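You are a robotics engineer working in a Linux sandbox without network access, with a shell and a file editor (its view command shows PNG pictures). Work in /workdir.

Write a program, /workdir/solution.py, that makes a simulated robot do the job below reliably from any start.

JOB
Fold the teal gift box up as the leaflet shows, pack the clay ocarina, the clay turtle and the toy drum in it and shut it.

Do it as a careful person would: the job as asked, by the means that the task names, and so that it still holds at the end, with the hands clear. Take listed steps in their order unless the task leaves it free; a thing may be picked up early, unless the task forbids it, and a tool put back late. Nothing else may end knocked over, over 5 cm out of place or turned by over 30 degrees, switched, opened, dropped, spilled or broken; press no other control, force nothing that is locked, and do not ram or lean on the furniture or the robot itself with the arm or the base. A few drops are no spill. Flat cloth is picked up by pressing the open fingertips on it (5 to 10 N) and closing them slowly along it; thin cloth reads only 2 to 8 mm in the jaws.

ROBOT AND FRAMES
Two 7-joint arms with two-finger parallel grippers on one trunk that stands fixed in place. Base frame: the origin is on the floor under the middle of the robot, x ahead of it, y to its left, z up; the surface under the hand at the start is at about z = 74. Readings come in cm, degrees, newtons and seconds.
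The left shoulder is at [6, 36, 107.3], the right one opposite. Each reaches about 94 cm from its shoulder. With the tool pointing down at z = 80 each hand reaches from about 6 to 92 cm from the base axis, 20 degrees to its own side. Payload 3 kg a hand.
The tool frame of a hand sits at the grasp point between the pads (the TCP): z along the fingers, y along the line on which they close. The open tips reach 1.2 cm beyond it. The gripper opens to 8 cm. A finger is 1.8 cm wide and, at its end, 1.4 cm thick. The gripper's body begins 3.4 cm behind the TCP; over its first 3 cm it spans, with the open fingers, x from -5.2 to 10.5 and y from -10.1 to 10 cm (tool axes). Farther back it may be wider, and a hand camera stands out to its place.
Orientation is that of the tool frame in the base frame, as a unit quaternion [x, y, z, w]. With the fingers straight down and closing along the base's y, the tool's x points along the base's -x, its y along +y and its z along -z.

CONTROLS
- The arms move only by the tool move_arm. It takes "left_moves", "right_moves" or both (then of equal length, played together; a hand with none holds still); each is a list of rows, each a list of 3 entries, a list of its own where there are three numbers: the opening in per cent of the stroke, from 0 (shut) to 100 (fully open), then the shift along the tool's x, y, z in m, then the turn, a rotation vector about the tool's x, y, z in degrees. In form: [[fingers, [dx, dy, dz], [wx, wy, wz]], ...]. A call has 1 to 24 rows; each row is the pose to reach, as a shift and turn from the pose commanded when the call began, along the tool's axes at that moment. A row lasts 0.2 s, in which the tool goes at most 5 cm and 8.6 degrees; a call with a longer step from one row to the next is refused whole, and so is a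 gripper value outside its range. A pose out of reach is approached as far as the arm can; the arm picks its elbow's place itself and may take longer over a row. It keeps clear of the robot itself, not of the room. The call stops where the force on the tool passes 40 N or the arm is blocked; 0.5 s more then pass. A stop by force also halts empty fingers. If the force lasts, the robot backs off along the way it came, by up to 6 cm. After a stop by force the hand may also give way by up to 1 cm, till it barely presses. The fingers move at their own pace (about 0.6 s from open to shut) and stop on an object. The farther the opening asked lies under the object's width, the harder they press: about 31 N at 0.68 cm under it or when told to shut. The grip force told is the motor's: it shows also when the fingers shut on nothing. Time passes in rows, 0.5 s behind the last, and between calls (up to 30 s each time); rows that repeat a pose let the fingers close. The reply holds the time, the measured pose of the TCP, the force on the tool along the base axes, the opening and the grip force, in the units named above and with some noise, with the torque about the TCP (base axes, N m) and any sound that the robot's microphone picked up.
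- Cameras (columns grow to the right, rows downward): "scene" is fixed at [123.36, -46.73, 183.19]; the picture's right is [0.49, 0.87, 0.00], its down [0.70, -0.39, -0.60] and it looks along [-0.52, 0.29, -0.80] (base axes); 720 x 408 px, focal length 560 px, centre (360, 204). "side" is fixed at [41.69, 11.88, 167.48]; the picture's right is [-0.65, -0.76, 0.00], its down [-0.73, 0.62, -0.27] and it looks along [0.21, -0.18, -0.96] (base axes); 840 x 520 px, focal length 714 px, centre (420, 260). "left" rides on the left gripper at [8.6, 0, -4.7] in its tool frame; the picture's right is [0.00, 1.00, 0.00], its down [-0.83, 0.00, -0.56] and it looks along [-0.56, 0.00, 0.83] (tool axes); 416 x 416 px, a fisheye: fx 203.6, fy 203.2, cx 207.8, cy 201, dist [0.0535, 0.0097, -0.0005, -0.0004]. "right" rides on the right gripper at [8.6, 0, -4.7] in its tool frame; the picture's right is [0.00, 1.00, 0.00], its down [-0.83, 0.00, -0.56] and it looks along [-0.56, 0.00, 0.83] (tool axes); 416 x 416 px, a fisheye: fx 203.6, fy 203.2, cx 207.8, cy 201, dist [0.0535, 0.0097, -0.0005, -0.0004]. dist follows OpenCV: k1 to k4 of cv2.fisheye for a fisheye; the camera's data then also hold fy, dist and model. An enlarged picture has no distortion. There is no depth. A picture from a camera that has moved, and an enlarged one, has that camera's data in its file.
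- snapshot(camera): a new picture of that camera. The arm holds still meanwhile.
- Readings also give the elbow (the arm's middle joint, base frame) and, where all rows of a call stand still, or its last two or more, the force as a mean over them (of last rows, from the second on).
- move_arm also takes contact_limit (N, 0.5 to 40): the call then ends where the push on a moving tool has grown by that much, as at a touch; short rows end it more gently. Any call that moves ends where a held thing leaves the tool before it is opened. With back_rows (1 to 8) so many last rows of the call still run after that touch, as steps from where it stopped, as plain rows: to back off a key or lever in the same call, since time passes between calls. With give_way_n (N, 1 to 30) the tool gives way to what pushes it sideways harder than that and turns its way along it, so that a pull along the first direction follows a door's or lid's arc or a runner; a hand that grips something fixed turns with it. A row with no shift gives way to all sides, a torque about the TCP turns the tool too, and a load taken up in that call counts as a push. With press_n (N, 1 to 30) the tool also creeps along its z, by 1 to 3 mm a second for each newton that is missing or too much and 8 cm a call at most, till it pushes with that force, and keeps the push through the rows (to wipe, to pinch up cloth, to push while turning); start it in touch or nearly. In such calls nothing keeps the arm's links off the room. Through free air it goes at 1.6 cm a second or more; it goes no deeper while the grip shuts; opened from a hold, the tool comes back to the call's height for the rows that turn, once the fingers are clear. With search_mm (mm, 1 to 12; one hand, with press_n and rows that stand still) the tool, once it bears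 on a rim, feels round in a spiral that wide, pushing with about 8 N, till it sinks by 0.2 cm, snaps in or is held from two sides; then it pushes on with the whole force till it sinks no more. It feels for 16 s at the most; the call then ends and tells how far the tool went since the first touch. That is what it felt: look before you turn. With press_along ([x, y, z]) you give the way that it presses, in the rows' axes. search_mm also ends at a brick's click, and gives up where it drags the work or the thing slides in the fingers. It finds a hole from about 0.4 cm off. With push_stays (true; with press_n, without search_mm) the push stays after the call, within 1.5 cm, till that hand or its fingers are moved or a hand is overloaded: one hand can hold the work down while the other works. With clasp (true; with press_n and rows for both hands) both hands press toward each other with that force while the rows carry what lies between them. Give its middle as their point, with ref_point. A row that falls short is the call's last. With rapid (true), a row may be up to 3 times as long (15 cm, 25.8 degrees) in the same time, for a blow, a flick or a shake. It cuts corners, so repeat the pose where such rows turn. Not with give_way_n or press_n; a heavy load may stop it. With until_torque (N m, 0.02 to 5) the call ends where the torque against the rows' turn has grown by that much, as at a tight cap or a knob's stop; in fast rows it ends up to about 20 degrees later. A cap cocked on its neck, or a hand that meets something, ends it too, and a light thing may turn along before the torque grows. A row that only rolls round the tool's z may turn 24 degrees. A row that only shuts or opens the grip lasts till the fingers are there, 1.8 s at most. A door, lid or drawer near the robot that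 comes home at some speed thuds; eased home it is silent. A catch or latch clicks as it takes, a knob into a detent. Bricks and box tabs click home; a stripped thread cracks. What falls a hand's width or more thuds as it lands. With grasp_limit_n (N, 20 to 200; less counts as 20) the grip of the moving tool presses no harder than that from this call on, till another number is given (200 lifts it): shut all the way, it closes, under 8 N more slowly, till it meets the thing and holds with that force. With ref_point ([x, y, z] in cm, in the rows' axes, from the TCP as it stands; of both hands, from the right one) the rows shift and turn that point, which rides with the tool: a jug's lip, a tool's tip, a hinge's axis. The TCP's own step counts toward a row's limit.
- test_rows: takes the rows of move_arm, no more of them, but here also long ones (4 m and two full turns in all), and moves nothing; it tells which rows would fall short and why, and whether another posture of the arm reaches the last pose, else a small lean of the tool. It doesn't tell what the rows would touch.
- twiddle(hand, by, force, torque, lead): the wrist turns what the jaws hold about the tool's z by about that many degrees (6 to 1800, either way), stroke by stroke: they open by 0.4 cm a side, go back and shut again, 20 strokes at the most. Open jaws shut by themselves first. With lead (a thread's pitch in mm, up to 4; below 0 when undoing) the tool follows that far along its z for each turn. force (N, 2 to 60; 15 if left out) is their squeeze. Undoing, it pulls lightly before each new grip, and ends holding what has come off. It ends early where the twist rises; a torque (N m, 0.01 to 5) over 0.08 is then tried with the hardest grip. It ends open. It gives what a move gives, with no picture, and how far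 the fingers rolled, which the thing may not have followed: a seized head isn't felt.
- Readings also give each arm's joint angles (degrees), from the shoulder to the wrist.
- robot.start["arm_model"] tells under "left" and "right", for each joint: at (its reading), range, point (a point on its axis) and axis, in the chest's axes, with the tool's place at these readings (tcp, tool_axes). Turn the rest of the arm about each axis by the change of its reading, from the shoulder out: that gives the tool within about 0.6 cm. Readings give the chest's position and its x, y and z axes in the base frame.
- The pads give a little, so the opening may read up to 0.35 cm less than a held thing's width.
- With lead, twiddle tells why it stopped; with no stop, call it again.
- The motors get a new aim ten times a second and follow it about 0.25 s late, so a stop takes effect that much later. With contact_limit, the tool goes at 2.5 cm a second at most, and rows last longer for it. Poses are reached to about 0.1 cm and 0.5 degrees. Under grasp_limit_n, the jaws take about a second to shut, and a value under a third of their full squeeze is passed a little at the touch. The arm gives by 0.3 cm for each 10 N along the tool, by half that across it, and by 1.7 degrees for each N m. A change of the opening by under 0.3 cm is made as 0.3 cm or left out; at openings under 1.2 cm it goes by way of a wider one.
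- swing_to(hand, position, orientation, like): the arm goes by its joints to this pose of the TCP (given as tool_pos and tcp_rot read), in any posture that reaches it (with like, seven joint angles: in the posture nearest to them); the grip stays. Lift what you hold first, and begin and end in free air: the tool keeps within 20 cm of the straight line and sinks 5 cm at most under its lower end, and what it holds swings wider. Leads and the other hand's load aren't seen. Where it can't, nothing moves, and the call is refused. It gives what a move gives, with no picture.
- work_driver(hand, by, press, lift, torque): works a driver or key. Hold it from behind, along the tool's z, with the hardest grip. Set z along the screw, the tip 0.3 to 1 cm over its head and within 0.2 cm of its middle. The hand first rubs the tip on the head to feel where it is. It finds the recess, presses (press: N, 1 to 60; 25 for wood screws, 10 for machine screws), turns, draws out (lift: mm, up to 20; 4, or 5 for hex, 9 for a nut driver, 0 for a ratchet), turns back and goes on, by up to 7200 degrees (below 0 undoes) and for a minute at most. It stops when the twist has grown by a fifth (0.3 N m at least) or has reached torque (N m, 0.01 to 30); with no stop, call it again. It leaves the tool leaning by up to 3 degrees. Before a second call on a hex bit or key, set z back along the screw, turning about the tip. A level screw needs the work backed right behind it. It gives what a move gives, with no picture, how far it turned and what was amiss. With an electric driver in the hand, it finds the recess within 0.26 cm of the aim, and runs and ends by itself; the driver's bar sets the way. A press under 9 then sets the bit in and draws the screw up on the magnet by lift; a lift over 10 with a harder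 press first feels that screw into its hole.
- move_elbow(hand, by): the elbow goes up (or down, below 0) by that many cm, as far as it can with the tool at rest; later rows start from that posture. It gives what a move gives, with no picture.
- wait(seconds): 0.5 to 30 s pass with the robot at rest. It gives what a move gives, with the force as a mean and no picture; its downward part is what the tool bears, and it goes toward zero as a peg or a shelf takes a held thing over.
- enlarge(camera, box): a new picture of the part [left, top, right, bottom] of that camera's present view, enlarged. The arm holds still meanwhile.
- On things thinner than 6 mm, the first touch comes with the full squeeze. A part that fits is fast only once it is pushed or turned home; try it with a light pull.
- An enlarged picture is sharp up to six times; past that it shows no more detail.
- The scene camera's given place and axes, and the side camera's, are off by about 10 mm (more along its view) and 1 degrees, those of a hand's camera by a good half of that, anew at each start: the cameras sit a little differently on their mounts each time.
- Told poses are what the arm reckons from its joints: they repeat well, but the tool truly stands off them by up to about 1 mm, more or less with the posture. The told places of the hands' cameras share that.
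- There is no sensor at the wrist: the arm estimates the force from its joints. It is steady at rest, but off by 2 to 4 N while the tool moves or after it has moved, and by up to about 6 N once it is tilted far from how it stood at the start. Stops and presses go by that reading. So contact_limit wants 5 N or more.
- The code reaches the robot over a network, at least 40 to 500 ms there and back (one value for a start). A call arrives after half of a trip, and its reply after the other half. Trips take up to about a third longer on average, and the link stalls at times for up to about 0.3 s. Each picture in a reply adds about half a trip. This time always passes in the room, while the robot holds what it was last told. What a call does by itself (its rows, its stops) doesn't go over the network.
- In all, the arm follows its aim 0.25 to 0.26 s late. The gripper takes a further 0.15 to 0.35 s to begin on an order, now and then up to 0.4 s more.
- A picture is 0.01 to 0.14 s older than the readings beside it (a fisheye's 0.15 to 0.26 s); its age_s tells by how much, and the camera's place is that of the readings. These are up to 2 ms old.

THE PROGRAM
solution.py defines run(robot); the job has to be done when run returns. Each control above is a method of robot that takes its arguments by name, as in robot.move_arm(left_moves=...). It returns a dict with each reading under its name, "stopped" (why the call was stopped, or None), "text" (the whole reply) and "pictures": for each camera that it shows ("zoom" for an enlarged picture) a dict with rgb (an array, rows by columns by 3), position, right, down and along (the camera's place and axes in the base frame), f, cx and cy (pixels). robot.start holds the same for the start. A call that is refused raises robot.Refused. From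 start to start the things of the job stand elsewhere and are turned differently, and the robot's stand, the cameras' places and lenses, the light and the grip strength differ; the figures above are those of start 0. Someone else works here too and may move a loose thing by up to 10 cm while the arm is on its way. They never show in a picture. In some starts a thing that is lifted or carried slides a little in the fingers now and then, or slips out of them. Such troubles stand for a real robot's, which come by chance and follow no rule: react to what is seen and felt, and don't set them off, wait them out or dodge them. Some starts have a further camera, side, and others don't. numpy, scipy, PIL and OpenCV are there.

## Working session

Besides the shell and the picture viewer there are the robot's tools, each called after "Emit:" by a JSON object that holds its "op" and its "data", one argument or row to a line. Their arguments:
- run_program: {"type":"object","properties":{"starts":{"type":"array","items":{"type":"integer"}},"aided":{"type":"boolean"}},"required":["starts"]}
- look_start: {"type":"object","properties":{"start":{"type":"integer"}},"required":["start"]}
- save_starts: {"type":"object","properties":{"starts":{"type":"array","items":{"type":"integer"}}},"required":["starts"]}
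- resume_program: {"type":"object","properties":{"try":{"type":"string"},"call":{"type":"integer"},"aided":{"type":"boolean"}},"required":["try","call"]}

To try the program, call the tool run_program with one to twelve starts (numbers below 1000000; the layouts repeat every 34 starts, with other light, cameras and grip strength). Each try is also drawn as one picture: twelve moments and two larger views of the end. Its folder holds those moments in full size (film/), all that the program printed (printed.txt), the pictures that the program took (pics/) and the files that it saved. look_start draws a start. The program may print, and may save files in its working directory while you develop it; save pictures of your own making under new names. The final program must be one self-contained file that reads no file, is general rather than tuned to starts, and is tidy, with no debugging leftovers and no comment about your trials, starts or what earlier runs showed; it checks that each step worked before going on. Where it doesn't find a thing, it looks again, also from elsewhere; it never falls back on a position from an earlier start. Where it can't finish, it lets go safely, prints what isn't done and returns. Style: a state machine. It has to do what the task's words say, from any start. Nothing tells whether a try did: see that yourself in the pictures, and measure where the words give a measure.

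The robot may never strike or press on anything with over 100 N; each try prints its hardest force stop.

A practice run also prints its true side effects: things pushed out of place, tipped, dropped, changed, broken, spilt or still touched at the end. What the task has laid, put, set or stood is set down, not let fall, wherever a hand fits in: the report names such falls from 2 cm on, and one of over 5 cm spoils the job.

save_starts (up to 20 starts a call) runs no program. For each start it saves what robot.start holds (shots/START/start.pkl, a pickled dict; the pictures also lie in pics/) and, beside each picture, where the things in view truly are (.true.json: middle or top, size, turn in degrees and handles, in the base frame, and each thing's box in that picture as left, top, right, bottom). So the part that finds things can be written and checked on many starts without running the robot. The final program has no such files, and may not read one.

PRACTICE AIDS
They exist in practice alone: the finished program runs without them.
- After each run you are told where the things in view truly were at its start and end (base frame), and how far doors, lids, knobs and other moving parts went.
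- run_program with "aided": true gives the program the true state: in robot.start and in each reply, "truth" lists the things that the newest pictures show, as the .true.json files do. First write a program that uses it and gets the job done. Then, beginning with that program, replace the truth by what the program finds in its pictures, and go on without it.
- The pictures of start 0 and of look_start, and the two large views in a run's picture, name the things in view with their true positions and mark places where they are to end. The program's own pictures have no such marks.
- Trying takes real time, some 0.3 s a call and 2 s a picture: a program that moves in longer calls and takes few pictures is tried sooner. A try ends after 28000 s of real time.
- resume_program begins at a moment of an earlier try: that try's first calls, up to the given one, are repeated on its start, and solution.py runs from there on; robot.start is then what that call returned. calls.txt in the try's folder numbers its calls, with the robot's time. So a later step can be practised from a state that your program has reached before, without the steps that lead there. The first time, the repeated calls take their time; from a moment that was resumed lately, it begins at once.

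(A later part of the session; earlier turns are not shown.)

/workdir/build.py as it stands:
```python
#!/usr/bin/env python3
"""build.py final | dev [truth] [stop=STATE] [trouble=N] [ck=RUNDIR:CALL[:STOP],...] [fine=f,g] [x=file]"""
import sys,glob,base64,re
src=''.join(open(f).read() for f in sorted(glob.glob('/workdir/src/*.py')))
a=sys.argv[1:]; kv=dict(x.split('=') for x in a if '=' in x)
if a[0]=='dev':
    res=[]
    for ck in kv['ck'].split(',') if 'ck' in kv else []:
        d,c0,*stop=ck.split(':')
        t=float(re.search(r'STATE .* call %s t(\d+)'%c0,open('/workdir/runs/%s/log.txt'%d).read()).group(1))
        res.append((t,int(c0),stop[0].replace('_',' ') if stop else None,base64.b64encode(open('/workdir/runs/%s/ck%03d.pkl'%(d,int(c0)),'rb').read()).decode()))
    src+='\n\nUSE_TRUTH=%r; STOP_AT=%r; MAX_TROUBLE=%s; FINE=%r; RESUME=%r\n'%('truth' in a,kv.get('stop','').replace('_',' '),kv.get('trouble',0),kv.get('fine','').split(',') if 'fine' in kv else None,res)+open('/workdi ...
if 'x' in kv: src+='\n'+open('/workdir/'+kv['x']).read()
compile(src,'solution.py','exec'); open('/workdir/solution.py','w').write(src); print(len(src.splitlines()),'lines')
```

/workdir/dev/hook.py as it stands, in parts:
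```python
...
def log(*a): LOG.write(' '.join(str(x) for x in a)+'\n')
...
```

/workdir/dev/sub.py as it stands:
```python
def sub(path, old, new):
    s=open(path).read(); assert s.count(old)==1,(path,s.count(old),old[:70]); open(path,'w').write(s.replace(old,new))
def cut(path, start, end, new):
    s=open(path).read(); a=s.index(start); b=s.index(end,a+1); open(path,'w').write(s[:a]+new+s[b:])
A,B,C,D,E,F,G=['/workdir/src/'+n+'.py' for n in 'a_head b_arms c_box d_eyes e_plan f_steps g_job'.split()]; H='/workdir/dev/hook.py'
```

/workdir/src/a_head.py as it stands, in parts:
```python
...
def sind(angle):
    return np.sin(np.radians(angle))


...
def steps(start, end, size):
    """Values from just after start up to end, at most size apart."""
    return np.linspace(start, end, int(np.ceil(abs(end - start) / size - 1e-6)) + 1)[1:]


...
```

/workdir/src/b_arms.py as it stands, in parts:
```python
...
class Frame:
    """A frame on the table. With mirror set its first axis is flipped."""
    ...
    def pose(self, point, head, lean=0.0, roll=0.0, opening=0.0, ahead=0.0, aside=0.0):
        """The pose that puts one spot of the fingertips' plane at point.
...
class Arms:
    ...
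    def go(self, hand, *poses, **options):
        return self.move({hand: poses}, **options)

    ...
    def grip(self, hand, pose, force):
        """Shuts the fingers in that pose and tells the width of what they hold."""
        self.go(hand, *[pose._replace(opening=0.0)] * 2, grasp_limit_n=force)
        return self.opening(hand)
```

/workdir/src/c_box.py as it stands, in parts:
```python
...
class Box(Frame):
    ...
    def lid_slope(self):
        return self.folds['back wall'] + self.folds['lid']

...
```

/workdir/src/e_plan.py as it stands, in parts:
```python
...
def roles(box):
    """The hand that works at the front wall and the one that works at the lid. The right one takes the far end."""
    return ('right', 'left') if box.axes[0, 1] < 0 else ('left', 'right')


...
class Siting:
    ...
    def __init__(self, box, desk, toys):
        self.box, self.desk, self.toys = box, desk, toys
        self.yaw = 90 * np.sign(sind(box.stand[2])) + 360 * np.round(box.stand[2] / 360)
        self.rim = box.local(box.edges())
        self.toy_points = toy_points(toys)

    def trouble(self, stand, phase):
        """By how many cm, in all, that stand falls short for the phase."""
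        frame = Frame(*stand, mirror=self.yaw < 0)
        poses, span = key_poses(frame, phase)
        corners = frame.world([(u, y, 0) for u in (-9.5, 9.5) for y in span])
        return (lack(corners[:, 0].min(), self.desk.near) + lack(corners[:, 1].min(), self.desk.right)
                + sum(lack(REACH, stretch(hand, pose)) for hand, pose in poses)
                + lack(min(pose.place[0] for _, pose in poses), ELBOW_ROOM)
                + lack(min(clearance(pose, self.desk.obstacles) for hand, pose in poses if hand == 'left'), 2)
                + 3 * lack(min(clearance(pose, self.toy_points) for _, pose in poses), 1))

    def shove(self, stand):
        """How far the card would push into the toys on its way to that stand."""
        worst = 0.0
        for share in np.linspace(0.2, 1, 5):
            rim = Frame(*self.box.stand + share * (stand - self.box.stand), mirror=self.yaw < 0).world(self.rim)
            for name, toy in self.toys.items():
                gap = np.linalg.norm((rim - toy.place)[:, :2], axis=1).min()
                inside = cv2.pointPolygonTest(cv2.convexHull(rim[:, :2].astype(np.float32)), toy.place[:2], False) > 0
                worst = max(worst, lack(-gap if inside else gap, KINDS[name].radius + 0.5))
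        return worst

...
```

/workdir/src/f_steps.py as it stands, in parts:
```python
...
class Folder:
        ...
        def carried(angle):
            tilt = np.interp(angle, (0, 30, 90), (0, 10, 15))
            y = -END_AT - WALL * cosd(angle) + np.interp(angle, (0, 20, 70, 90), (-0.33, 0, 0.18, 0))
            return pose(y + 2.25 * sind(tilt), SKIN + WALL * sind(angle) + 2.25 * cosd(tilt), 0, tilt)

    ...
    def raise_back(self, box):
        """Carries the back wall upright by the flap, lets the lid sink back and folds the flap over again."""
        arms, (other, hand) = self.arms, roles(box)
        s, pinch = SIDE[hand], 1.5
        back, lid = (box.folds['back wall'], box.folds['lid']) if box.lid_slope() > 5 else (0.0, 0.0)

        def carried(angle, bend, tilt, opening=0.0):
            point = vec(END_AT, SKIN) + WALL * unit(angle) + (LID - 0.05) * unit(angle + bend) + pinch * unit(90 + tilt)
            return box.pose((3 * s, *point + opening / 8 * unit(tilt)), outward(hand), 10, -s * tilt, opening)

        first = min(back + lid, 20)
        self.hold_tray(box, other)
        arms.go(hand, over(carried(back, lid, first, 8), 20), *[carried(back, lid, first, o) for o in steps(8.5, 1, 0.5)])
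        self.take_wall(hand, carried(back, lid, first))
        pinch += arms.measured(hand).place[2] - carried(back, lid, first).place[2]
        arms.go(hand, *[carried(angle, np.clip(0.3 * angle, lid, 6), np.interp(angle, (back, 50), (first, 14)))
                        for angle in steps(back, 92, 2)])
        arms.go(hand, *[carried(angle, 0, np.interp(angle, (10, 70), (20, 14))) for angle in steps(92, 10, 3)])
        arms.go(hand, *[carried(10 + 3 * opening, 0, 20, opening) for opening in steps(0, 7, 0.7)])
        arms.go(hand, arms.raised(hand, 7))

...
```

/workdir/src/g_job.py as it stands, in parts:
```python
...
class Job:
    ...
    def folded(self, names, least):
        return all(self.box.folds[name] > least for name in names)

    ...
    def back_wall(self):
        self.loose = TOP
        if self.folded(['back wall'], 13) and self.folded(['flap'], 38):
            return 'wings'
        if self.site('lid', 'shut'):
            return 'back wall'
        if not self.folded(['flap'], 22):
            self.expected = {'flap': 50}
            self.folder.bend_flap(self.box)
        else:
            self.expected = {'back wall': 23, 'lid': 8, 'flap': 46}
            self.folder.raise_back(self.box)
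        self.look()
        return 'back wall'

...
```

```bash
cd /workdir && for r in runs/05[1-9]_* runs/060_*; do if grep -q "raise_back" $r/log.txt 2>/dev/null; then echo "== $r  $(grep -E 'LOOK.*lbe' $r/log.txt | tail -1 | grep -o -E '(l|r)be=[0-9/-]+' | tr '\n' ' ') $(grep END $r/log.txt | grep -o -E '(l|r)be=[0-9/-]+' | tr '\n' ' ')"; grep -E "raise_back|grip/send" $r/log.txt | grep -A7 -m1 "raise_back" | tail -6 | cut -c1-140; fi; done 2>/dev/null | head -90; ls runs/060_start41
```

```text
== runs/051_start36   lbe=83 rbe=84 
  238 t544 raise_back/send  L(3.10 25.74 1.65|1 2 1|1.0) box 0.1 -0.2 t1 f=75
  239 t545 grip/send  L(3.03 25.48 1.69|-0 -2 1|0.3) box 0.1 -0.1 t1 f=88
  240 t551 raise_back/send  L(3.09 18.17 16.17|-1 3 0|0.3) box 0.2 -0.1 t3 bw=34 l=21 f=45
  241 t556 raise_back/send  L(3.01 4.89 19.84|2 2 3|0.3) box 0.1 -0.1 t1 lbe=89 rbe=89 bw=82 l=18 f=2
  242 t560 raise_back/send  L(3.02 22.55 11.40|-0 -1 1|0.3) box 0.2 -0.1 t2 lbe=84 rbe=84 bw=25 l=7 f=66
  243 t561 raise_back/send  L(3.07 23.40 18.34|-0 0 1|7.0) box 0.2 -0.1 t1 f=30
== runs/052_start36   lbe=83 rbe=84 
  263 t582 grip/send  L(2.86 25.47 1.66|-1 -0 2|0.3) box 0.2 -0.1 t1 f=87
  264 t588 raise_back/send  L(2.97 17.96 16.13|0 3 1|0.3) box 0.3 -0.1 t3 bw=39 l=15 f=47
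  265 t593 raise_back/send  L(3.00 4.78 19.86|-0 2 0|0.3) box 0.3 -0.2 t3 lbe=89 rbe=89 bw=86 l=9 f=6
  266 t598 raise_back/send  L(2.98 22.19 10.50|1 6 4|0.3) box 0.3 -0.1 t0 lbe=84 rbe=84 bw=30 l=3 f=97
  267 t599 raise_back/send  L(2.96 23.35 11.10|1 0 0|7.0) box 0.3 -0.1 t1 l=-0 f=48
  268 t601 raise_back/send  L(2.96 23.36 18.09|-1 1 0|7.0) box 0.3 -0.1 t1 
== runs/060_start34  lbe=88/84 rbe=91/86  rbe=86 lbe=79 
  225 t463 grip/send  R(-3.06 25.59 1.52|-0 -2 1|0.3) f=89
  226 t468 raise_back/send  R(-3.04 18.41 15.78|1 -1 -2|0.3) box -0.1 0.1 t4 ls=89 l=39 f=44
  227 t474 raise_back/send  R(-3.11 4.87 19.79|-2 1 -1|0.3) box -0.1 0.8 t16 l=86 f=-16
  228 t478 raise_back/send  R(-3.03 22.17 10.54|1 -1 1|0.3) box -0.1 0.6 t2 l=38 f=90
  229 t480 raise_back/send  R(-3.21 23.46 11.02|0 -0 1|7.0) box -0.1 0.5 t2 f=40
  230 t481 raise_back/send  R(-3.12 23.37 18.04|0 -0 -2|7.0) box -0.1 0.5 t2 
== runs/060_start41  lbe=84/84 rbe=84/83  rbe=90 lbe=90 
  283 t573 grip/send  L(3.13 25.49 1.72|-0 -3 -2|0.3) box 0.1 -0.1 t1 f=86
  284 t578 raise_back/send  L(3.08 18.07 16.12|-1 1 -0|0.3) box 0.1 -0.0 t6 l=27 f=44
  285 t583 raise_back/send  L(3.04 4.87 19.86|-1 2 -1|0.3) box 0.1 0.1 t6 rbe=89 l=23 f=1
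  286 t588 raise_back/send  L(3.08 22.24 10.47|0 1 5|0.3) bw=22 l=16 f=92
  287 t590 raise_back/send  L(3.10 23.45 10.96|-2 -1 -1|7.0) box 0.2 -0.0 t2 rbe=84 l=10 f=45
  288 t591 raise_back/send  L(3.11 23.33 17.93|-2 -1 0|7.0) box 0.2 -0.0 t1 
== runs/060_start45  lbe=89/86 rbe=95/90  lbe=90 rbe=90 
  282 t642 grip/send  L(2.99 25.58 1.61|2 3 1|0.3) box -0.2 -0.0 t1 f=88
  283 t648 raise_back/send  L(3.00 18.29 15.90|1 3 1|0.3) box -0.2 -0.0 t3 l=15 f=47
  284 t653 raise_back/send  L(3.04 4.87 19.80|0 4 1|0.3) box -0.2 -0.0 t3 l=9 f=5
  285 t658 raise_back/send  L(3.01 22.20 10.52|1 6 6|0.3) l=4 f=96
  286 t660 raise_back/send  L(2.98 23.42 11.01|-1 -0 1|7.0) box -0.2 -0.0 t1 l=0 f=48
  287 t661 raise_back/send  L(3.03 23.39 18.01|-1 -1 -1|7.0) box -0.2 -0.0 t1 
== runs/060_start58  lbe=88/86 rbe=91/88  rbe=88 lbe=86 
  271 t580 grip/send  R(-2.92 25.68 2.44|-0 0 13|0.3) f=90
  272 t585 raise_back/send  R(-2.95 18.32 15.89|0 3 -1|0.3) box -0.2 0.1 t1 l=38 f=44
  273 t590 raise_back/send  R(-2.98 4.76 19.88|1 1 0|0.3) box -0.2 0.1 t1 l=41 f=-3 lbe=89
  274 t595 raise_back/send  R(-2.91 21.98 10.60|1 -2 -2|0.3) bw=16 l=17 f=96
  275 t597 raise_back/send  R(-2.89 23.28 11.08|1 0 -1|7.0) l=19 f=48 lbe=86
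  276 t598 raise_back/send  R(-2.95 23.29 18.04|1 1 -1|7.0) 
calls.txt
ck010.pkl
ck020.pkl
ck043.pkl
ck067.pkl
ck086.pkl
ck101.pkl
ck120.pkl
ck141.pkl
ck156.pkl
ck166.pkl
ck223.pkl
ck237.pkl
ck248.pkl
ck276.pkl
ck293.pkl
ck319.pkl
ck345.pkl
ck360.pkl
ck375.pkl
ck391.pkl
ck400.pkl
ck420.pkl
film
film.png
log.txt
look020.pkl
look043.pkl
look067.pkl
look086.pkl
look101.pkl
look120.pkl
look141.pkl
look156.pkl
look166.pkl
look223.pkl
look237.pkl
look248.pkl
look276.pkl
look293.pkl
look319.pkl
look345.pkl
look360.pkl
look375.pkl
look391.pkl
look400.pkl
look420.pkl
look442.pkl
pics
printed.txt
solution.py
view003.pkl
view004.pkl
view006.pkl
view007.pkl
view009.pkl
view010.pkl
view348.pkl
view363.pkl
view378.pkl
```

```bash
cd /workdir && grep "^  404" runs/062_start58/log.txt | cut -c90-520; PYTHONPATH=dev python3 - <<'E'
from sub import *
sub(B,"self.go(hand, *[pose._replace(opening=0.0)] * 2, grasp_limit_n=force)","self.go(hand, *[pose._replace(opening=0.0)] * 3, grasp_limit_n=force)")
sub(F,"""        arms.go(hand, *[carried(angle, np.clip(0.3 * angle, lid, 6), np.interp(angle, (back, 50), (first, 14)))
                        for angle in steps(back, 92, 2)])
""","""        arms.go(hand, *[carried(angle, np.clip(0.3 * angle, lid, 6),
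                                np.interp(angle, (back, back + 8, 60, 92), (first, -15, -15, 14)))
                        for angle in steps(back, 92, 2)])
""")
sub(F,'''lets the lid sink back and folds the flap over again."""
        arms, (other, hand) = self.arms, roles(box)
        s, pinch''','''lets the lid sink back and folds the flap over again.

        On the way up the flap is held open, since its spring would otherwise bend the lid's crease first.
        """
        arms, (other, hand) = self.arms, roles(box)
        s, pinch''')
sub(G,"if self.folded(['back wall'], 13) and self.folded(['flap'], 38):","if self.box.lid_slope() > 14 and self.folded(['flap'], 36):")
E
./build.py dev ck=060_start34:218 fine=none
```

```text
5.2, -56.9, 141.7, 84.2, 47.1, 85.3, -170.0] [-17.7, 17.9, 50.4, 152.8, -39.6, 12.4, -18.9] right hand out of reach, approached as far as the arm can: row 9 (row 9: the arm would meet the other arm; short by 0.1 cm and 7.0 degrees)
1659 lines
```

Emit:
{"op": "resume_program", "data": {
  "try": "060_start34",
  "call": 218,
  "aided": true
}}

```text
start 34: the program ran to its end; ended at 684 s after 131 calls; force stops 0; side effects: none; picture: runs/064_start34/film.png
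truly, at the start (base frame, cm): teal gift box middle [58.2, -15.0, 74.1], turned -91.0 degrees; clay ocarina middle [72.7, 8.8, 75.1], turned -10.0 degrees; teal gift box inside top [58.4, -15.0, 74.3], turned -91.0 degrees; clay turtle middle [60.0, 6.8, 75.1], turned 84.0 degrees; toy drum middle [53.0, 8.3, 75.1], turned 108.0 degrees; leaflet middle [56.7, 23.9, 87.3], turned 1.0 degrees; teal gift box right side middle [58.0, -25.2, 74.1], turned to -0.0 degrees (shut 90.0, open 0.0); teal gift box right front ear middle [48.3, -25.0, 74.1], turned to -0.0 degrees (shut 90.0, open 0.0); teal gift box front wall middle [48.5, -14.8, 74.1], turned to -0.0 degrees (shut 90.0, open 0.0); teal gift box right back ear middle [67.7, -25.4, 74.1], turned to 0.0 degrees (shut 90.0, open 0.0); teal gift box wall top middle [45.6, -14.7, 74.1], turned to -0.0 degrees (shut 90.0, open 0.0); teal gift box inner wall middle [42.8, -14.7, 74.1], turned to 0.0 degrees (shut 90.0, open 0.0); teal gift box back wall middle [68.0, -15.3, 74.1], turned to -0.0 degrees (shut 90.0, open 0.0); teal gift box left side middle [58.5, -4.8, 74.1], turned to -0.0 degrees (shut 90.0, open 0.0); teal gift box left front ear middle [48.7, -4.6, 74.1], turned to -0.0 degrees (shut 90.0, open 0.0); teal gift box right lid wing middle [77.3, -24.6, 74.1], turned to 0.0 degrees (shut 90.0, open 0.0)
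truly, at the end (base frame, cm): teal gift box middle [39.1, -6.7, 74.1], turned -91.0 degrees; clay ocarina middle [72.7, 8.8, 75.1], turned -10.0 degrees; teal gift box inside top [39.2, -6.7, 74.3], turned -91.0 degrees; clay turtle middle [59.9, 7.9, 75.1], turned 76.0 degrees; toy drum middle [53.0, 8.3, 75.1], turned 108.0 degrees; teal gift box lid flap middle [64.2, -6.9, 81.9], turned to 49.3 degrees (shut 90.0, open 0.0); teal gift box right lid wing middle [57.6, -16.0, 77.5], turned to 0.3 degrees (shut 90.0, open 0.0); teal gift box lid middle [57.4, -6.9, 77.4], turned to 15.2 degrees (shut 90.0, open 0.0); leaflet middle [56.9, 24.4, 87.3], turned 1.0 degrees; teal gift box left lid wing middle [57.8, 2.3, 77.5], turned to 0.2 degrees (shut 90.0, open 0.0); teal gift box right back ear middle [46.1, -11.6, 76.7], turned to 85.2 degrees (shut 90.0, open 0.0); teal gift box back wall middle [48.8, -6.8, 74.5], turned to 7.4 degrees (shut 90.0, open 0.0); teal gift box left back ear middle [46.2, -1.9, 76.8], turned to 84.1 degrees (shut 90.0, open 0.0); teal gift box right side middle [39.0, -14.3, 76.7], turned to 90.1 degrees (shut 90.0, open 0.0); teal gift box left side middle [39.1, 1.0, 76.7], turned to 88.8 degrees (shut 90.0, open 0.0); teal gift box wall top middle [32.2, -6.6, 79.3], turned to 82.5 degrees (shut 90.0, open 0.0)
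truly, parts that move: teal gift box right side turns from 90 (shut) to 0 (open) degrees: -0 at the start, -0 to 90.1 on the way, 90.1 at the end; teal gift box right front ear turns from 90 (shut) to 0 (open) degrees: -0 at the start, -0 to -0 on the way, -0 at the end; teal gift box front wall turns from 90 (shut) to 0 (open) degrees: -0 at the start, -0 to 89.5 on the way, 89.5 at the end; teal gift box right back ear turns from 90 (shut) to 0 (open) degrees: 0 at the start, 0 to 88 on the way, 85.2 at the end; teal gift box wall top turns from 90 (shut) to 0 (open) degrees: -0 at the start, -0 to 82.5 on the way, 82.5 at the end; teal gift box inner wall turns from 90 (shut) to 0 (open) degrees: 0 at the start, 0 to 96.6 on the way, 96.6 at the end; teal gift box back wall turns from 90 (shut) to 0 (open) degrees: -0 at the start, -0 to 63.9 on the way, 7.4 at the end; teal gift box left side turns from 90 (shut) to 0 (open) degrees: -0 at the start, -0 to 91.5 on the way, 88.8 at the end
Trouble with wings: something lies in the way of the left hand
Trouble with wings: something lies in the way of the left hand
Trouble with wings: something lies in the way of the left hand
Trouble with wings: something lies in the way of the left hand
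Trouble with wings: something lies in the way of the left hand
Trouble with wings: something lies in the way of the left hand
Not done: wings, pack, shut
```

```bash
cd /workdir && cut -c1-200 runs/064_start34/log.txt | grep -v -E "views_from|rise/|swing|resync|^FULL" | head -44; ls runs/064_start34/film
```

```text
STATE back wall call 218 t445
  219 t448 hold_tray/send  L(12.23 -3.51 15.97|1 3 3|8.0) fw=90
  220 t450 hold/send  L(12.26 -3.46 6.11|0 0 2|8.0) 
  221 t452 touch/send*  L(12.27 -3.47 5.53|-0 1 1|8.0) 
  222 t453 press/send  L(12.24 -3.43 5.32|5 1 13|7.9) 
  223 t459 raise_back/send  R(-3.17 26.07 1.66|-1 2 1|4.5) f=53
  224 t462 raise_back/send  R(-3.21 25.64 1.68|-0 2 0|1.1) f=82
  225 t463 grip/send  R(-3.27 25.54 1.66|-1 4 1|0.3) f=90
  226 t469 raise_back/send  R(-3.14 18.67 16.11|0 -1 -1|0.3) box -0.3 0.2 t3 lbe=79 ls=88 bw=22 l=37 f=13
  227 t474 raise_back/send  R(-2.98 4.80 19.89|2 1 -2|0.3) box -0.7 -0.0 t2 rbe=88 lbe=87 bw=64 l=43 f=-3
  228 t479 raise_back/send  R(-3.18 23.67 8.35|-1 1 1|0.3) box -0.6 0.1 t2 rbe=86 lbe=85 bw=-0 l=26 f=83
  229 t481 raise_back/send  R(-3.25 24.73 4.79|-4 2 2|0.3) box -0.6 0.1 t2 l=10 f=101
  230 t484 raise_back/send  R(-3.10 23.13 11.30|-0 0 -2|7.0) box -0.6 0.1 t1 bw=7 l=19 f=50
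  231 t485 raise_back/send  R(-3.06 23.12 18.31|-0 -1 -1|7.0) box -0.6 0.1 t1 
LOOK 235 (38.3 -6.6 268.9) mis 0.035 cpu 0.3 err -0.03 -0.00 -0.1 bw=8/8 l=17/19 f=51/50 lw=1/0 rw=-1/0
TOYS oca(16.5 34.1)e0.5 tur(14.7 21.0)e0.3 dru(15.1 14.4)e0.0
STATE back wall call 235 t490
STATE wings call 235 t490
  238 t497 hold_lid/send  R(-4.59 19.55 1.58|0 -0 -0|4.0) box 0.1 0.3 t10 l=11
  239 t498 hold/send  R(-4.56 19.56 1.24|1 -1 1|4.0) box 0.1 0.5 t13 
  240 t499 touch/send*  R(-4.61 19.61 0.39|-1 -0 2|4.0) box 0.2 0.7 t18 
  241 t501 press/send  R(-4.62 19.62 0.35|-4 -7 23|4.0) box 0.2 0.7 t18 
  242 t504 fold_wing/send  L(14.81 20.17 3.91|-1 -0 2|0.0) box 0.2 0.7 t18 
  243 t507 fold_wing/send  L(14.92 20.12 4.00|2 1 2|0.0) box 0.2 0.7 t18 
  244 t508 lift_edge/send  L(13.79 20.18 2.19|1 -5 18|0.0) box 0.2 0.7 t18 
  245 t509 touch/send*  L(13.80 20.21 2.19|-3 1 5|0.0) box 0.2 0.7 t18 
## Trouble with wings: something lies in the way of the left hand
  246 t511 free/send  L(14.01 20.13 5.10|-2 3 2|0.0) box 0.2 0.7 t18 
  247 t512 free/send  R(-4.63 19.56 2.43|-0 -2 -0|4.0) box 0.1 0.5 t8 
LOOK 253 (38.7 -6.5 268.1) mis 0.033 cpu 0.3 err -0.04 -0.04 0.1 bw=7/7 l=15/15 f=50/50 lw=2/0 rw=-0/0
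TOYS oca(16.9 33.5)e0.5 tur(14.8 20.3)e0.3 dru(15.2 13.8)e0.1
STATE wings call 253 t520
  255 t526 hold_lid/send  R(-4.68 19.53 1.53|-0 0 2|4.0) box -0.0 0.2 t10 l=11
  256 t527 hold/send  R(-4.72 19.62 1.16|1 -1 -0|4.0) box -0.0 0.3 t14 
  257 t529 touch/send*  R(-4.72 19.64 0.40|2 -0 1|4.0) box -0.0 0.6 t18 
  258 t530 press/send  R(-4.74 19.64 0.33|-2 -8 24|4.0) box -0.0 0.6 t18 
  259 t533 fold_wing/send  L(14.90 20.20 3.90|-1 2 0|0.0) box -0.0 0.6 t18 
  260 t536 fold_wing/send  L(14.97 20.19 4.00|-2 1 1|0.0) box -0.0 0.6 t18 
  261 t538 lift_edge/send  L(13.75 20.23 2.18|-1 -0 15|0.0) box -0.0 0.6 t18 
  262 t538 touch/send*  L(13.83 20.22 2.19|-2 -3 10|0.0) box -0.0 0.6 t18 
## Trouble with wings: something lies in the way of the left hand
  263 t540 free/send  L(13.92 20.13 5.12|-0 1 2|0.0) box -0.0 0.6 t18 
  264 t541 free/send  R(-4.75 19.62 2.36|1 -0 0|4.0) box -0.0 0.3 t7 
LOOK 270 (38.9 -6.5 267.9) mis 0.034 cpu 0.3 err 0.02 0.04 -0.1 bw=8/8 l=15/16 f=50/49 lw=1/0 rw=-0/0
00_445s.png
01_469s.png
02_469s.png
03_497s.png
04_526s.png
05_556s.png
06_556s.png
07_587s.png
08_619s.png
09_652s.png
10_652s.png
11_684s.png
```

View /workdir/runs/064_start34/film.png

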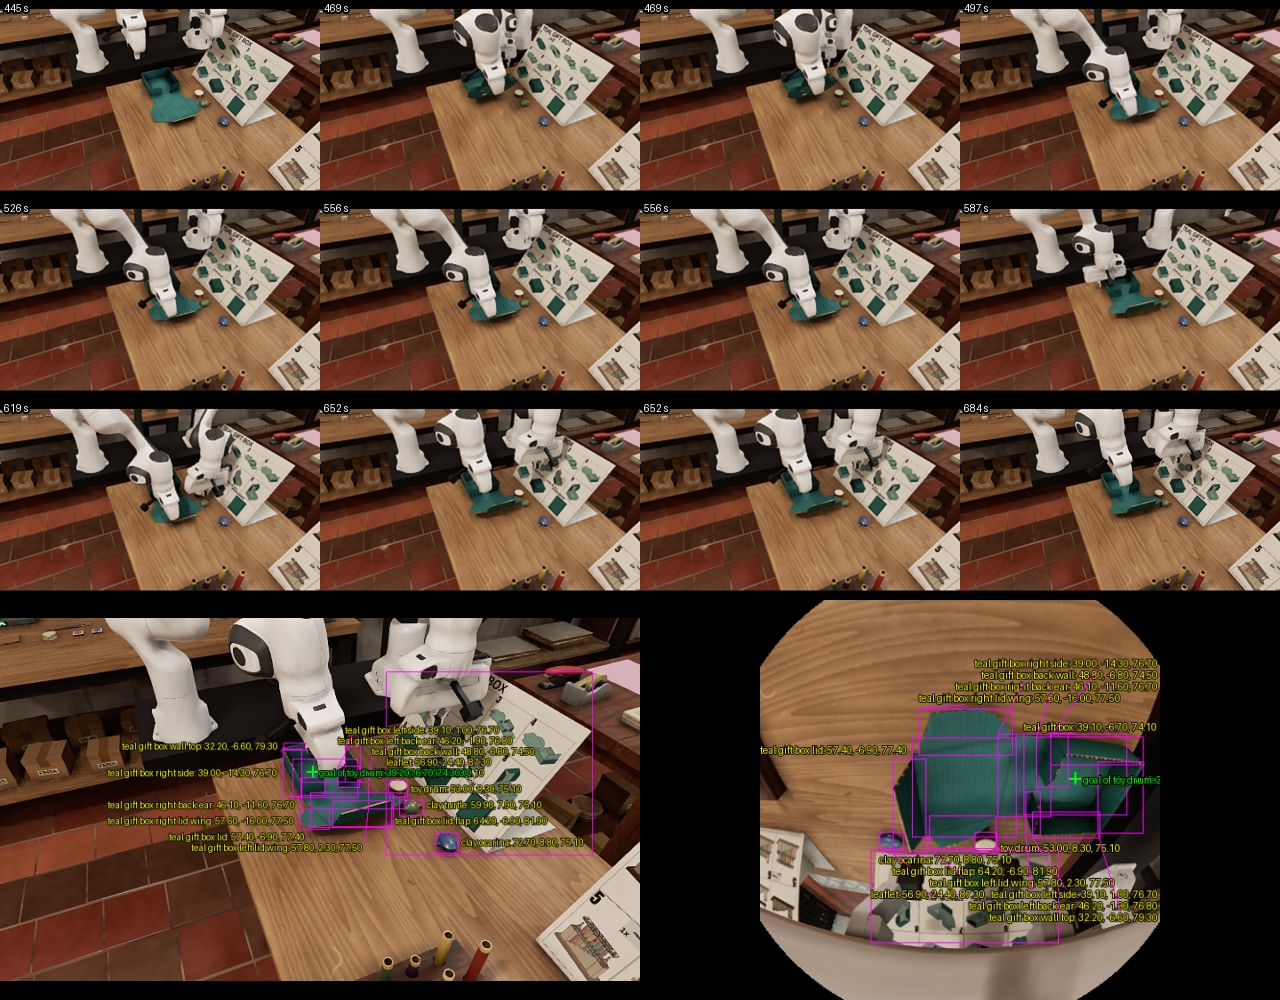

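```bash
cd /workdir && PYTHONPATH=dev python3 - <<'E'
from sub import *
s=open(E).read()
s=s.replace("frame = Frame(*stand, mirror=self.yaw < 0)","frame = Frame(*stand, self.mirror)").replace("(stand - self.box.stand), mirror=self.yaw < 0)","(stand - self.box.stand), self.mirror)")
s=s.replace("""        self.yaw = 90 * np.sign(sind(box.stand[2])) + 360 * np.round(box.stand[2] / 360)
""","""        self.yaw = 90 + 180 * np.round((box.stand[2] - 90) / 180)
        self.mirror = sind(self.yaw) < 0
""")
open(E,'w').write(s)
sub(F,"""        arms.go(hand, *[carried(angle, np.clip(0.3 * angle, lid, 6),
                                np.interp(angle, (back, back + 8, 60, 92), (first, -15, -15, 14)))
                        for angle in steps(back, 92, 2)])
""","""        arms.go(hand, *[carried(angle, np.clip(0.3 * angle, lid, 6), np.interp(angle, (back, 50), (first, 14)))
                        for angle in steps(back, 92, 2)])
""")
sub(F,'''over again.

        On the way up the flap is held open, since its spring would otherwise bend the lid's crease first.
        """''','''over again."""''')
sub(F,"np.interp(angle, (10, 70), (20, 14))) for angle in steps(92, 10, 3)","np.interp(angle, (22, 70), (31, 14))) for angle in steps(92, 22, 3)")
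sub(F,"[carried(10 + 3 * opening, 0, 20, opening) for opening in steps(0, 7, 0.7)]","[carried(22 + opening, 0, 31 - 1.5 * opening, opening) for opening in steps(0, 7, 1)]")
E
grep -n "mirror" src/*.py; cd dev && python3 p1.py 2>&1 | cut -c1-175
```

```text
src/b_arms.py:41:    """A frame on the table. With mirror set its first axis is flipped."""
src/b_arms.py:43:    def __init__(self, x, y, yaw=0.0, mirror=False, z=TABLE):
src/b_arms.py:45:        self.axes = attitude(yaw, 0, 0) @ np.diag([-1.0 if mirror else 1.0, 1.0, 1.0])
src/c_box.py:66:        super().__init__(x, y, yaw, mirror=sind(yaw) < 0)
src/e_plan.py:85:        self.mirror = sind(self.yaw) < 0
src/e_plan.py:91:        frame = Frame(*stand, self.mirror)
src/e_plan.py:104:            rim = Frame(*self.box.stand + share * (stand - self.box.stand), self.mirror).world(self.rim)
0 (58 -15 -91)->(48.0 -11.5) tr 0.0 2.5 4.3 sh 0.0 =>(43.0 -11.0) 0.0 0.0 sh 0.0 | l 125/-16 c3.7 -3.4,1.6 c0.0 | l 129/-8 c2.2 2.9,1.6 c0.0 | r 258/0 c0.3 -0.1,-2.9 c0.1 t0,1
1 (67 -14 68)->(56.5 -12.5) tr 0.0 4.6 2.2 sh 0.0 =>(61.0 -9.0) 0.1 4.3 sh 0.0 | l -7/-8 c0.9 -3.4,1.6 c0.0 | l 68/-8 c2.2 2.9,1.6 c0.0 | r 253/0 c0.3 -0.1,-2.9 c0.1 t0,1
2 (60 -4 91)->(55.5 -8.5) tr 0.0 5.6 0.2 sh 0.0 =>(61.0 -3.5) 0.1 1.9 sh 0.0 | l 116/0 c1.5 -3.4,1.6 c0.0 | l -55/0 c1.5 2.9,1.6 c0.0 | l 47/0 c0.0 -0.1,-2.9 c0.1 t0,1
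3 (56 1 71)->(55.5 -8.5) tr 0.0 5.6 0.2 sh 0.0 =>(61.5 2.5) 0.0 0.0 sh 0.0 | l 251/-8 c0.7 -3.4,1.6 c0.0 | l 89/-24 c2.0 2.9,1.6 c0.0 | r 257/0 c0.3 -0.1,-2.9 c0.1 t0,1
4 (68 -18 110)->(57.5 -14.5) tr 0.1 3.6 4.1 sh 0.0 =>(61.0 -13.5) 0.1 6.5 sh 0.0 | l 42/-40 c7.0 -3.4,1.6 c0.0 | l 109/-8 c0.7 2.9,1.6 c0.0 | l 73/-8 c0.7 -0.1,-2.9 c0.1 t0,1
5 (57 -8 101)->(56.5 -12.5) tr 0.0 4.6 2.2 sh 0.8 =>(61.0 -12.0) 0.1 5.8 sh 0.0 | l 128/-24 c2.9 -3.4,1.6 c0.0 | l 133/0 c0.5 2.9,1.6 c0.0 | l 246/0 c0.0 -0.1,-2.9 c0.1 t0,1
6 (52 -1 -114)->(48.0 -6.5) tr 0.0 4.8 1.5 sh 0.0 =>(43.0 -4.5) 0.0 0.0 sh 0.0 | l 120/-16 c1.6 -3.4,1.6 c0.0 | l 16/0 c0.7 2.9,1.6 c0.0 | l 70/0 c0.0 -0.1,-2.9 c0.1 t0,1
7 (65 -2 94)->(55.5 -8.5) tr 0.0 5.6 0.2 sh 0.0 =>(61.0 -0.5) 0.1 0.7 sh 0.0 | l -17/0 c0.2 -3.4,1.6 c0.0 | l 91/0 c0.0 2.9,1.6 c0.0 | l 252/-40 c3.3 -0.1,-2.9 c0.1 t0,1
8 (62 -11 80)->(56.5 -12.5) tr 0.0 4.6 2.2 sh 0.0 =>(61.0 -5.5) 0.1 2.7 sh 0.0 | l 88/0 c0.0 -3.4,1.6 c0.0 | r 281/-8 c1.0 2.9,1.6 c0.0 | l 118/0 c0.0 -0.1,-2.9 c0.1 t0,1
9 (51 -11 108)->(56.5 -12.5) tr 0.0 4.6 2.2 sh 0.0 =>(61.0 -9.0) 0.1 4.3 sh 0.0 | l 40/0 c0.0 -3.4,1.6 c0.0 | l 84/-8 c2.2 2.9,1.6 c0.0 | l 92/-16 c1.3 -0.1,-2.9 c0.1 t0,1
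10 (70 -16 73)->(57.0 -14.0) tr 0.0 4.1 3.4 sh 0.0 =>(61.0 -10.0) 0.1 4.8 sh 0.0 | l -49/-8 c1.3 -3.4,1.6 c0.0 | l 52/-8 c1.0 2.9,1.6 c0.0 | l 85/-8 c0.7 -0.1,-2.9 c0.1 t0,1
11 (63 -3 85)->(56.0 -10.0) tr 0.0 6.1 0.5 sh 0.0 =>(61.5 2.5) 0.0 0.0 sh 0.0 | l 11/-24 c2.0 -3.4,1.6 c0.0 | l 240/-16 c6.9 2.9,1.6 c0.0 | l 84/0 c4.2 -0.1,-2.9 c0.1 t0,1
12 (67 -10 112)->(56.5 -12.5) tr 0.0 4.6 2.2 sh 0.0 =>(61.0 -8.0) 0.1 3.9 sh 0.0 | l -17/0 c0.7 -3.4,1.6 c0.0 | l 221/0 c0.7 2.9,1.6 c0.0 | l 104/0 c0.0 -0.1,-2.9 c0.1 t0,1
13 (60 -13 119)->(57.0 -14.0) tr 0.0 4.1 3.4 sh 0.0 =>(61.0 -16.5) 0.1 8.1 sh 0.0 | l 22/-32 c2.7 -3.4,1.6 c0.0 | l -14/0 c0.0 2.9,1.6 c0.0 | r 313/0 c0.3 -0.1,-2.9 c0.1 t0,1
14 (65 -20 82)->(58.5 -18.5) tr 0.0 2.6 7.2 sh 0.0 =>(61.0 -9.5) 0.1 4.6 sh 0.0 | r 352/-24 c2.5 -3.4,1.6 c0.0 | l 39/0 c4.1 2.9,1.6 c0.0 | r 271/-24 c2.4 -0.1,-2.9 c0.1 t0,1
15 (53 -6 -92)->(48.0 -9.0) tr 0.0 3.3 2.9 sh 0.0 =>(44.5 -9.0) 0.0 0.0 sh 0.0 | r 281/0 c0.3 -3.4,1.6 c0.0 | l 244/0 c0.0 2.9,1.6 c0.0 | r 259/0 c0.3 -0.1,-2.9 c0.1 t0,1
16 (51 -23 113)->(57.0 -24.0) tr 0.0 7.1 9.2 sh 0.0 =>(62.5 -23.5) 0.0 13.3 sh 0.0 | r 88/0 c0.3 -3.4,1.6 c0.0 | r 235/0 c0.9 2.9,1.6 c0.0 | r 74/0 c0.3 -0.1,-2.9 c0.1 t0,1
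17 (65 -11 77)->(56.0 -10.0) tr 0.0 6.1 0.5 sh 0.0 =>(61.0 -3.0) 0.1 1.7 sh 0.0 | l -18/-24 c2.0 -3.4,1.6 c0.0 | l 107/0 c2.3 2.9,1.6 c0.0 | l -37/-8 c0.7 -0.1,-2.9 c0.1 t0,1
18 (64 -0 85)->(56.0 -10.0) tr 0.0 5.1 0.5 sh 0.0 =>(61.0 -0.5) 0.1 0.7 sh 0.0 | l 21/0 c0.7 -3.4,1.6 c0.0 | l 151/0 c0.0 2.9,1.6 c0.0 | l 68/-8 c0.7 -0.1,-2.9 c0.1 t0,1
19 (61 -16 65)->(56.5 -12.5) tr 0.0 4.6 2.2 sh 0.0 =>(61.0 -11.0) 0.1 5.3 sh 0.0 | l 181/0 c1.5 -3.4,1.6 c0.0 | l 57/-24 c4.0 2.9,1.6 c0.0 | r 262/0 c0.7 -0.1,-2.9 c0.1 t0,1
20 (68 -8 81)->(57.0 -13.0) tr 0.0 4.1 2.9 sh 0.0 =>(61.0 -3.5) 0.1 1.9 sh 0.0 | l -17/-24 c6.9 -3.4,1.6 c0.0 | l 107/-8 c1.4 2.9,1.6 c0.0 | l 78/-8 c0.7 -0.1,-2.9 c0.1 t0,1
21 (60 -3 96)->(56.0 -10.0) tr 0.0 6.6 0.5 sh 0.0 =>(61.0 -2.5) 0.1 1.5 sh 0.0 | l 92/0 c0.0 -3.4,1.6 c0.0 | l 84/-8 c0.7 2.9,1.6 c0.0 | l 77/0 c0.0 -0.1,-2.9 c0.1 t0,1
22 (70 -14 91)->(57.0 -13.0) tr 0.0 4.1 2.9 sh 0.0 =>(61.0 -15.0) 0.1 7.3 sh 0.0 | l -33/-24 c2.0 -3.4,1.6 c0.0 | l 31/0 c1.2 2.9,1.6 c0.0 | l 48/0 c0.0 -0.1,-2.9 c0.1 t0,1
23 (60 -13 121)->(55.5 -12.5) tr 0.0 5.6 1.6 sh 0.0 =>(66.0 -13.5) 0.0 10.8 sh 0.3 | l -11/-16 c2.8 -2.4,3.1 c0.4 | r 286/0 c0.5 2.9,1.6 c0.0 | r 103/0 c0.3 -0.6,-2.9 c0.0 t0,
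24 (56 -0 -121)->(48.0 -5.5) tr 0.0 5.4 1.0 sh 0.0 =>(43.5 -5.5) 0.0 0.0 sh 0.0 | l -54/0 c0.8 -3.4,1.6 c0.0 | l -62/0 c1.5 2.9,1.6 c0.0 | l 250/0 c0.0 -0.1,-2.9 c0.1 t0,1
25 (47 -8 -80)->(48.0 -9.0) tr 0.0 3.3 2.9 sh 0.0 =>(44.5 -9.0) 0.0 0.0 sh 0.0 | l -26/-16 c1.3 -3.4,1.6 c0.0 | l -11/0 c0.0 2.9,1.6 c0.0 | l 223/0 c0.0 -0.1,-2.9 c0.1 t0,1
26 (69 -2 93)->(56.5 -11.0) tr 0.1 10.1 1.4 sh 0.0 =>(62.0 -1.5) 0.0 2.0 sh 0.0 | l -43/-32 c3.9 -3.4,1.6 c0.0 | l 116/-24 c2.3 2.9,1.6 c0.0 | r 273/-8 c1.0 -0.1,-2.9 c0.1 t0,
27 (56 -21 -93)->(48.0 -15.0) tr 0.0 1.7 6.3 sh 0.0 =>(39.0 -15.5) 0.0 0.0 sh 0.0 | r 287/0 c0.3 -3.4,1.6 c0.0 | l 58/-8 c1.4 2.9,1.6 c0.0 | r 253/0 c0.3 -0.1,-2.9 c0.1 t0,1
28 (51 -6 100)->(56.0 -10.0) tr 0.0 5.1 0.5 sh 0.0 =>(61.0 -7.0) 0.1 3.4 sh 0.0 | l 43/0 c0.0 -3.4,1.6 c0.0 | l -50/0 c1.5 2.9,1.6 c0.0 | l -43/0 c0.0 -0.1,-2.9 c0.1 t0,1
29 (67 -13 76)->(56.5 -12.5) tr 0.0 4.6 2.2 sh 0.0 =>(61.0 -0.5) 0.1 0.7 sh 0.0 | l -53/-24 c3.5 -3.4,1.6 c0.0 | l 90/0 c7.5 2.9,1.6 c0.0 | r 273/-24 c2.7 -0.1,-2.9 c0.1 t0,1
30 (58 -14 62)->(56.5 -12.5) tr 0.0 4.6 2.2 sh 0.1 =>(61.0 -8.5) 0.1 4.1 sh 0.0 | r 347/0 c1.8 -3.4,1.6 c0.0 | r 259/-16 c1.8 2.9,1.6 c0.0 | l 75/-8 c0.7 -0.1,-2.9 c0.1 t0,1
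31 (63 -20 65)->(56.0 -16.0) tr 0.0 5.1 3.7 sh 0.0 =>(61.0 -11.0) 0.1 5.3 sh 0.0 | r 266/-24 c3.1 -3.4,1.6 c0.0 | l 36/-16 c1.3 2.9,1.6 c0.0 | l 14/0 c0.0 -0.1,-2.9 c0.1 t0,1
32 (62 -12 68)->(57.5 -14.5) tr 0.0 3.6 4.1 sh 0.0 =>(61.0 -6.5) 0.1 3.2 sh 0.0 | l 123/-16 c3.4 -3.4,1.6 c0.0 | l 216/-16 c2.1 2.9,1.6 c0.0 | r 277/-8 c1.0 -0.1,-2.9 c0.1 t0,
33 (62 -11 101)->(56.5 -12.5) tr 0.0 4.6 2.2 sh 0.0 =>(61.0 -5.0) 0.1 2.5 sh 0.0 | l -1/-16 c8.8 -3.4,1.6 c0.0 | l 246/-8 c5.8 2.9,1.6 c0.0 | r 272/-16 c2.6 -0.1,-2.9 c0.1 t0,
```

```bash
cd /workdir && ./build.py dev trouble=6 && cat > ov.sh <<'E'
#!/bin/bash
# ov.sh RUNPREFIX : short overview of each start
for r in /workdir/runs/$1_*; do echo "== $(basename $r): $(grep -E '^STATE' $r/log.txt | awk '{n=$2; if($3!="call") n=$2 substr($3,1,1); printf "%s%s ", substr(n,1,2) substr(n,length(n),1), ":" $(NF-1)}')"; grep -E '^##|Traceback|Error' $r/log.txt | cut -c1-150; grep END $r/log.txt; done
E
chmod +x ov.sh
```

```text
1656 lines
```

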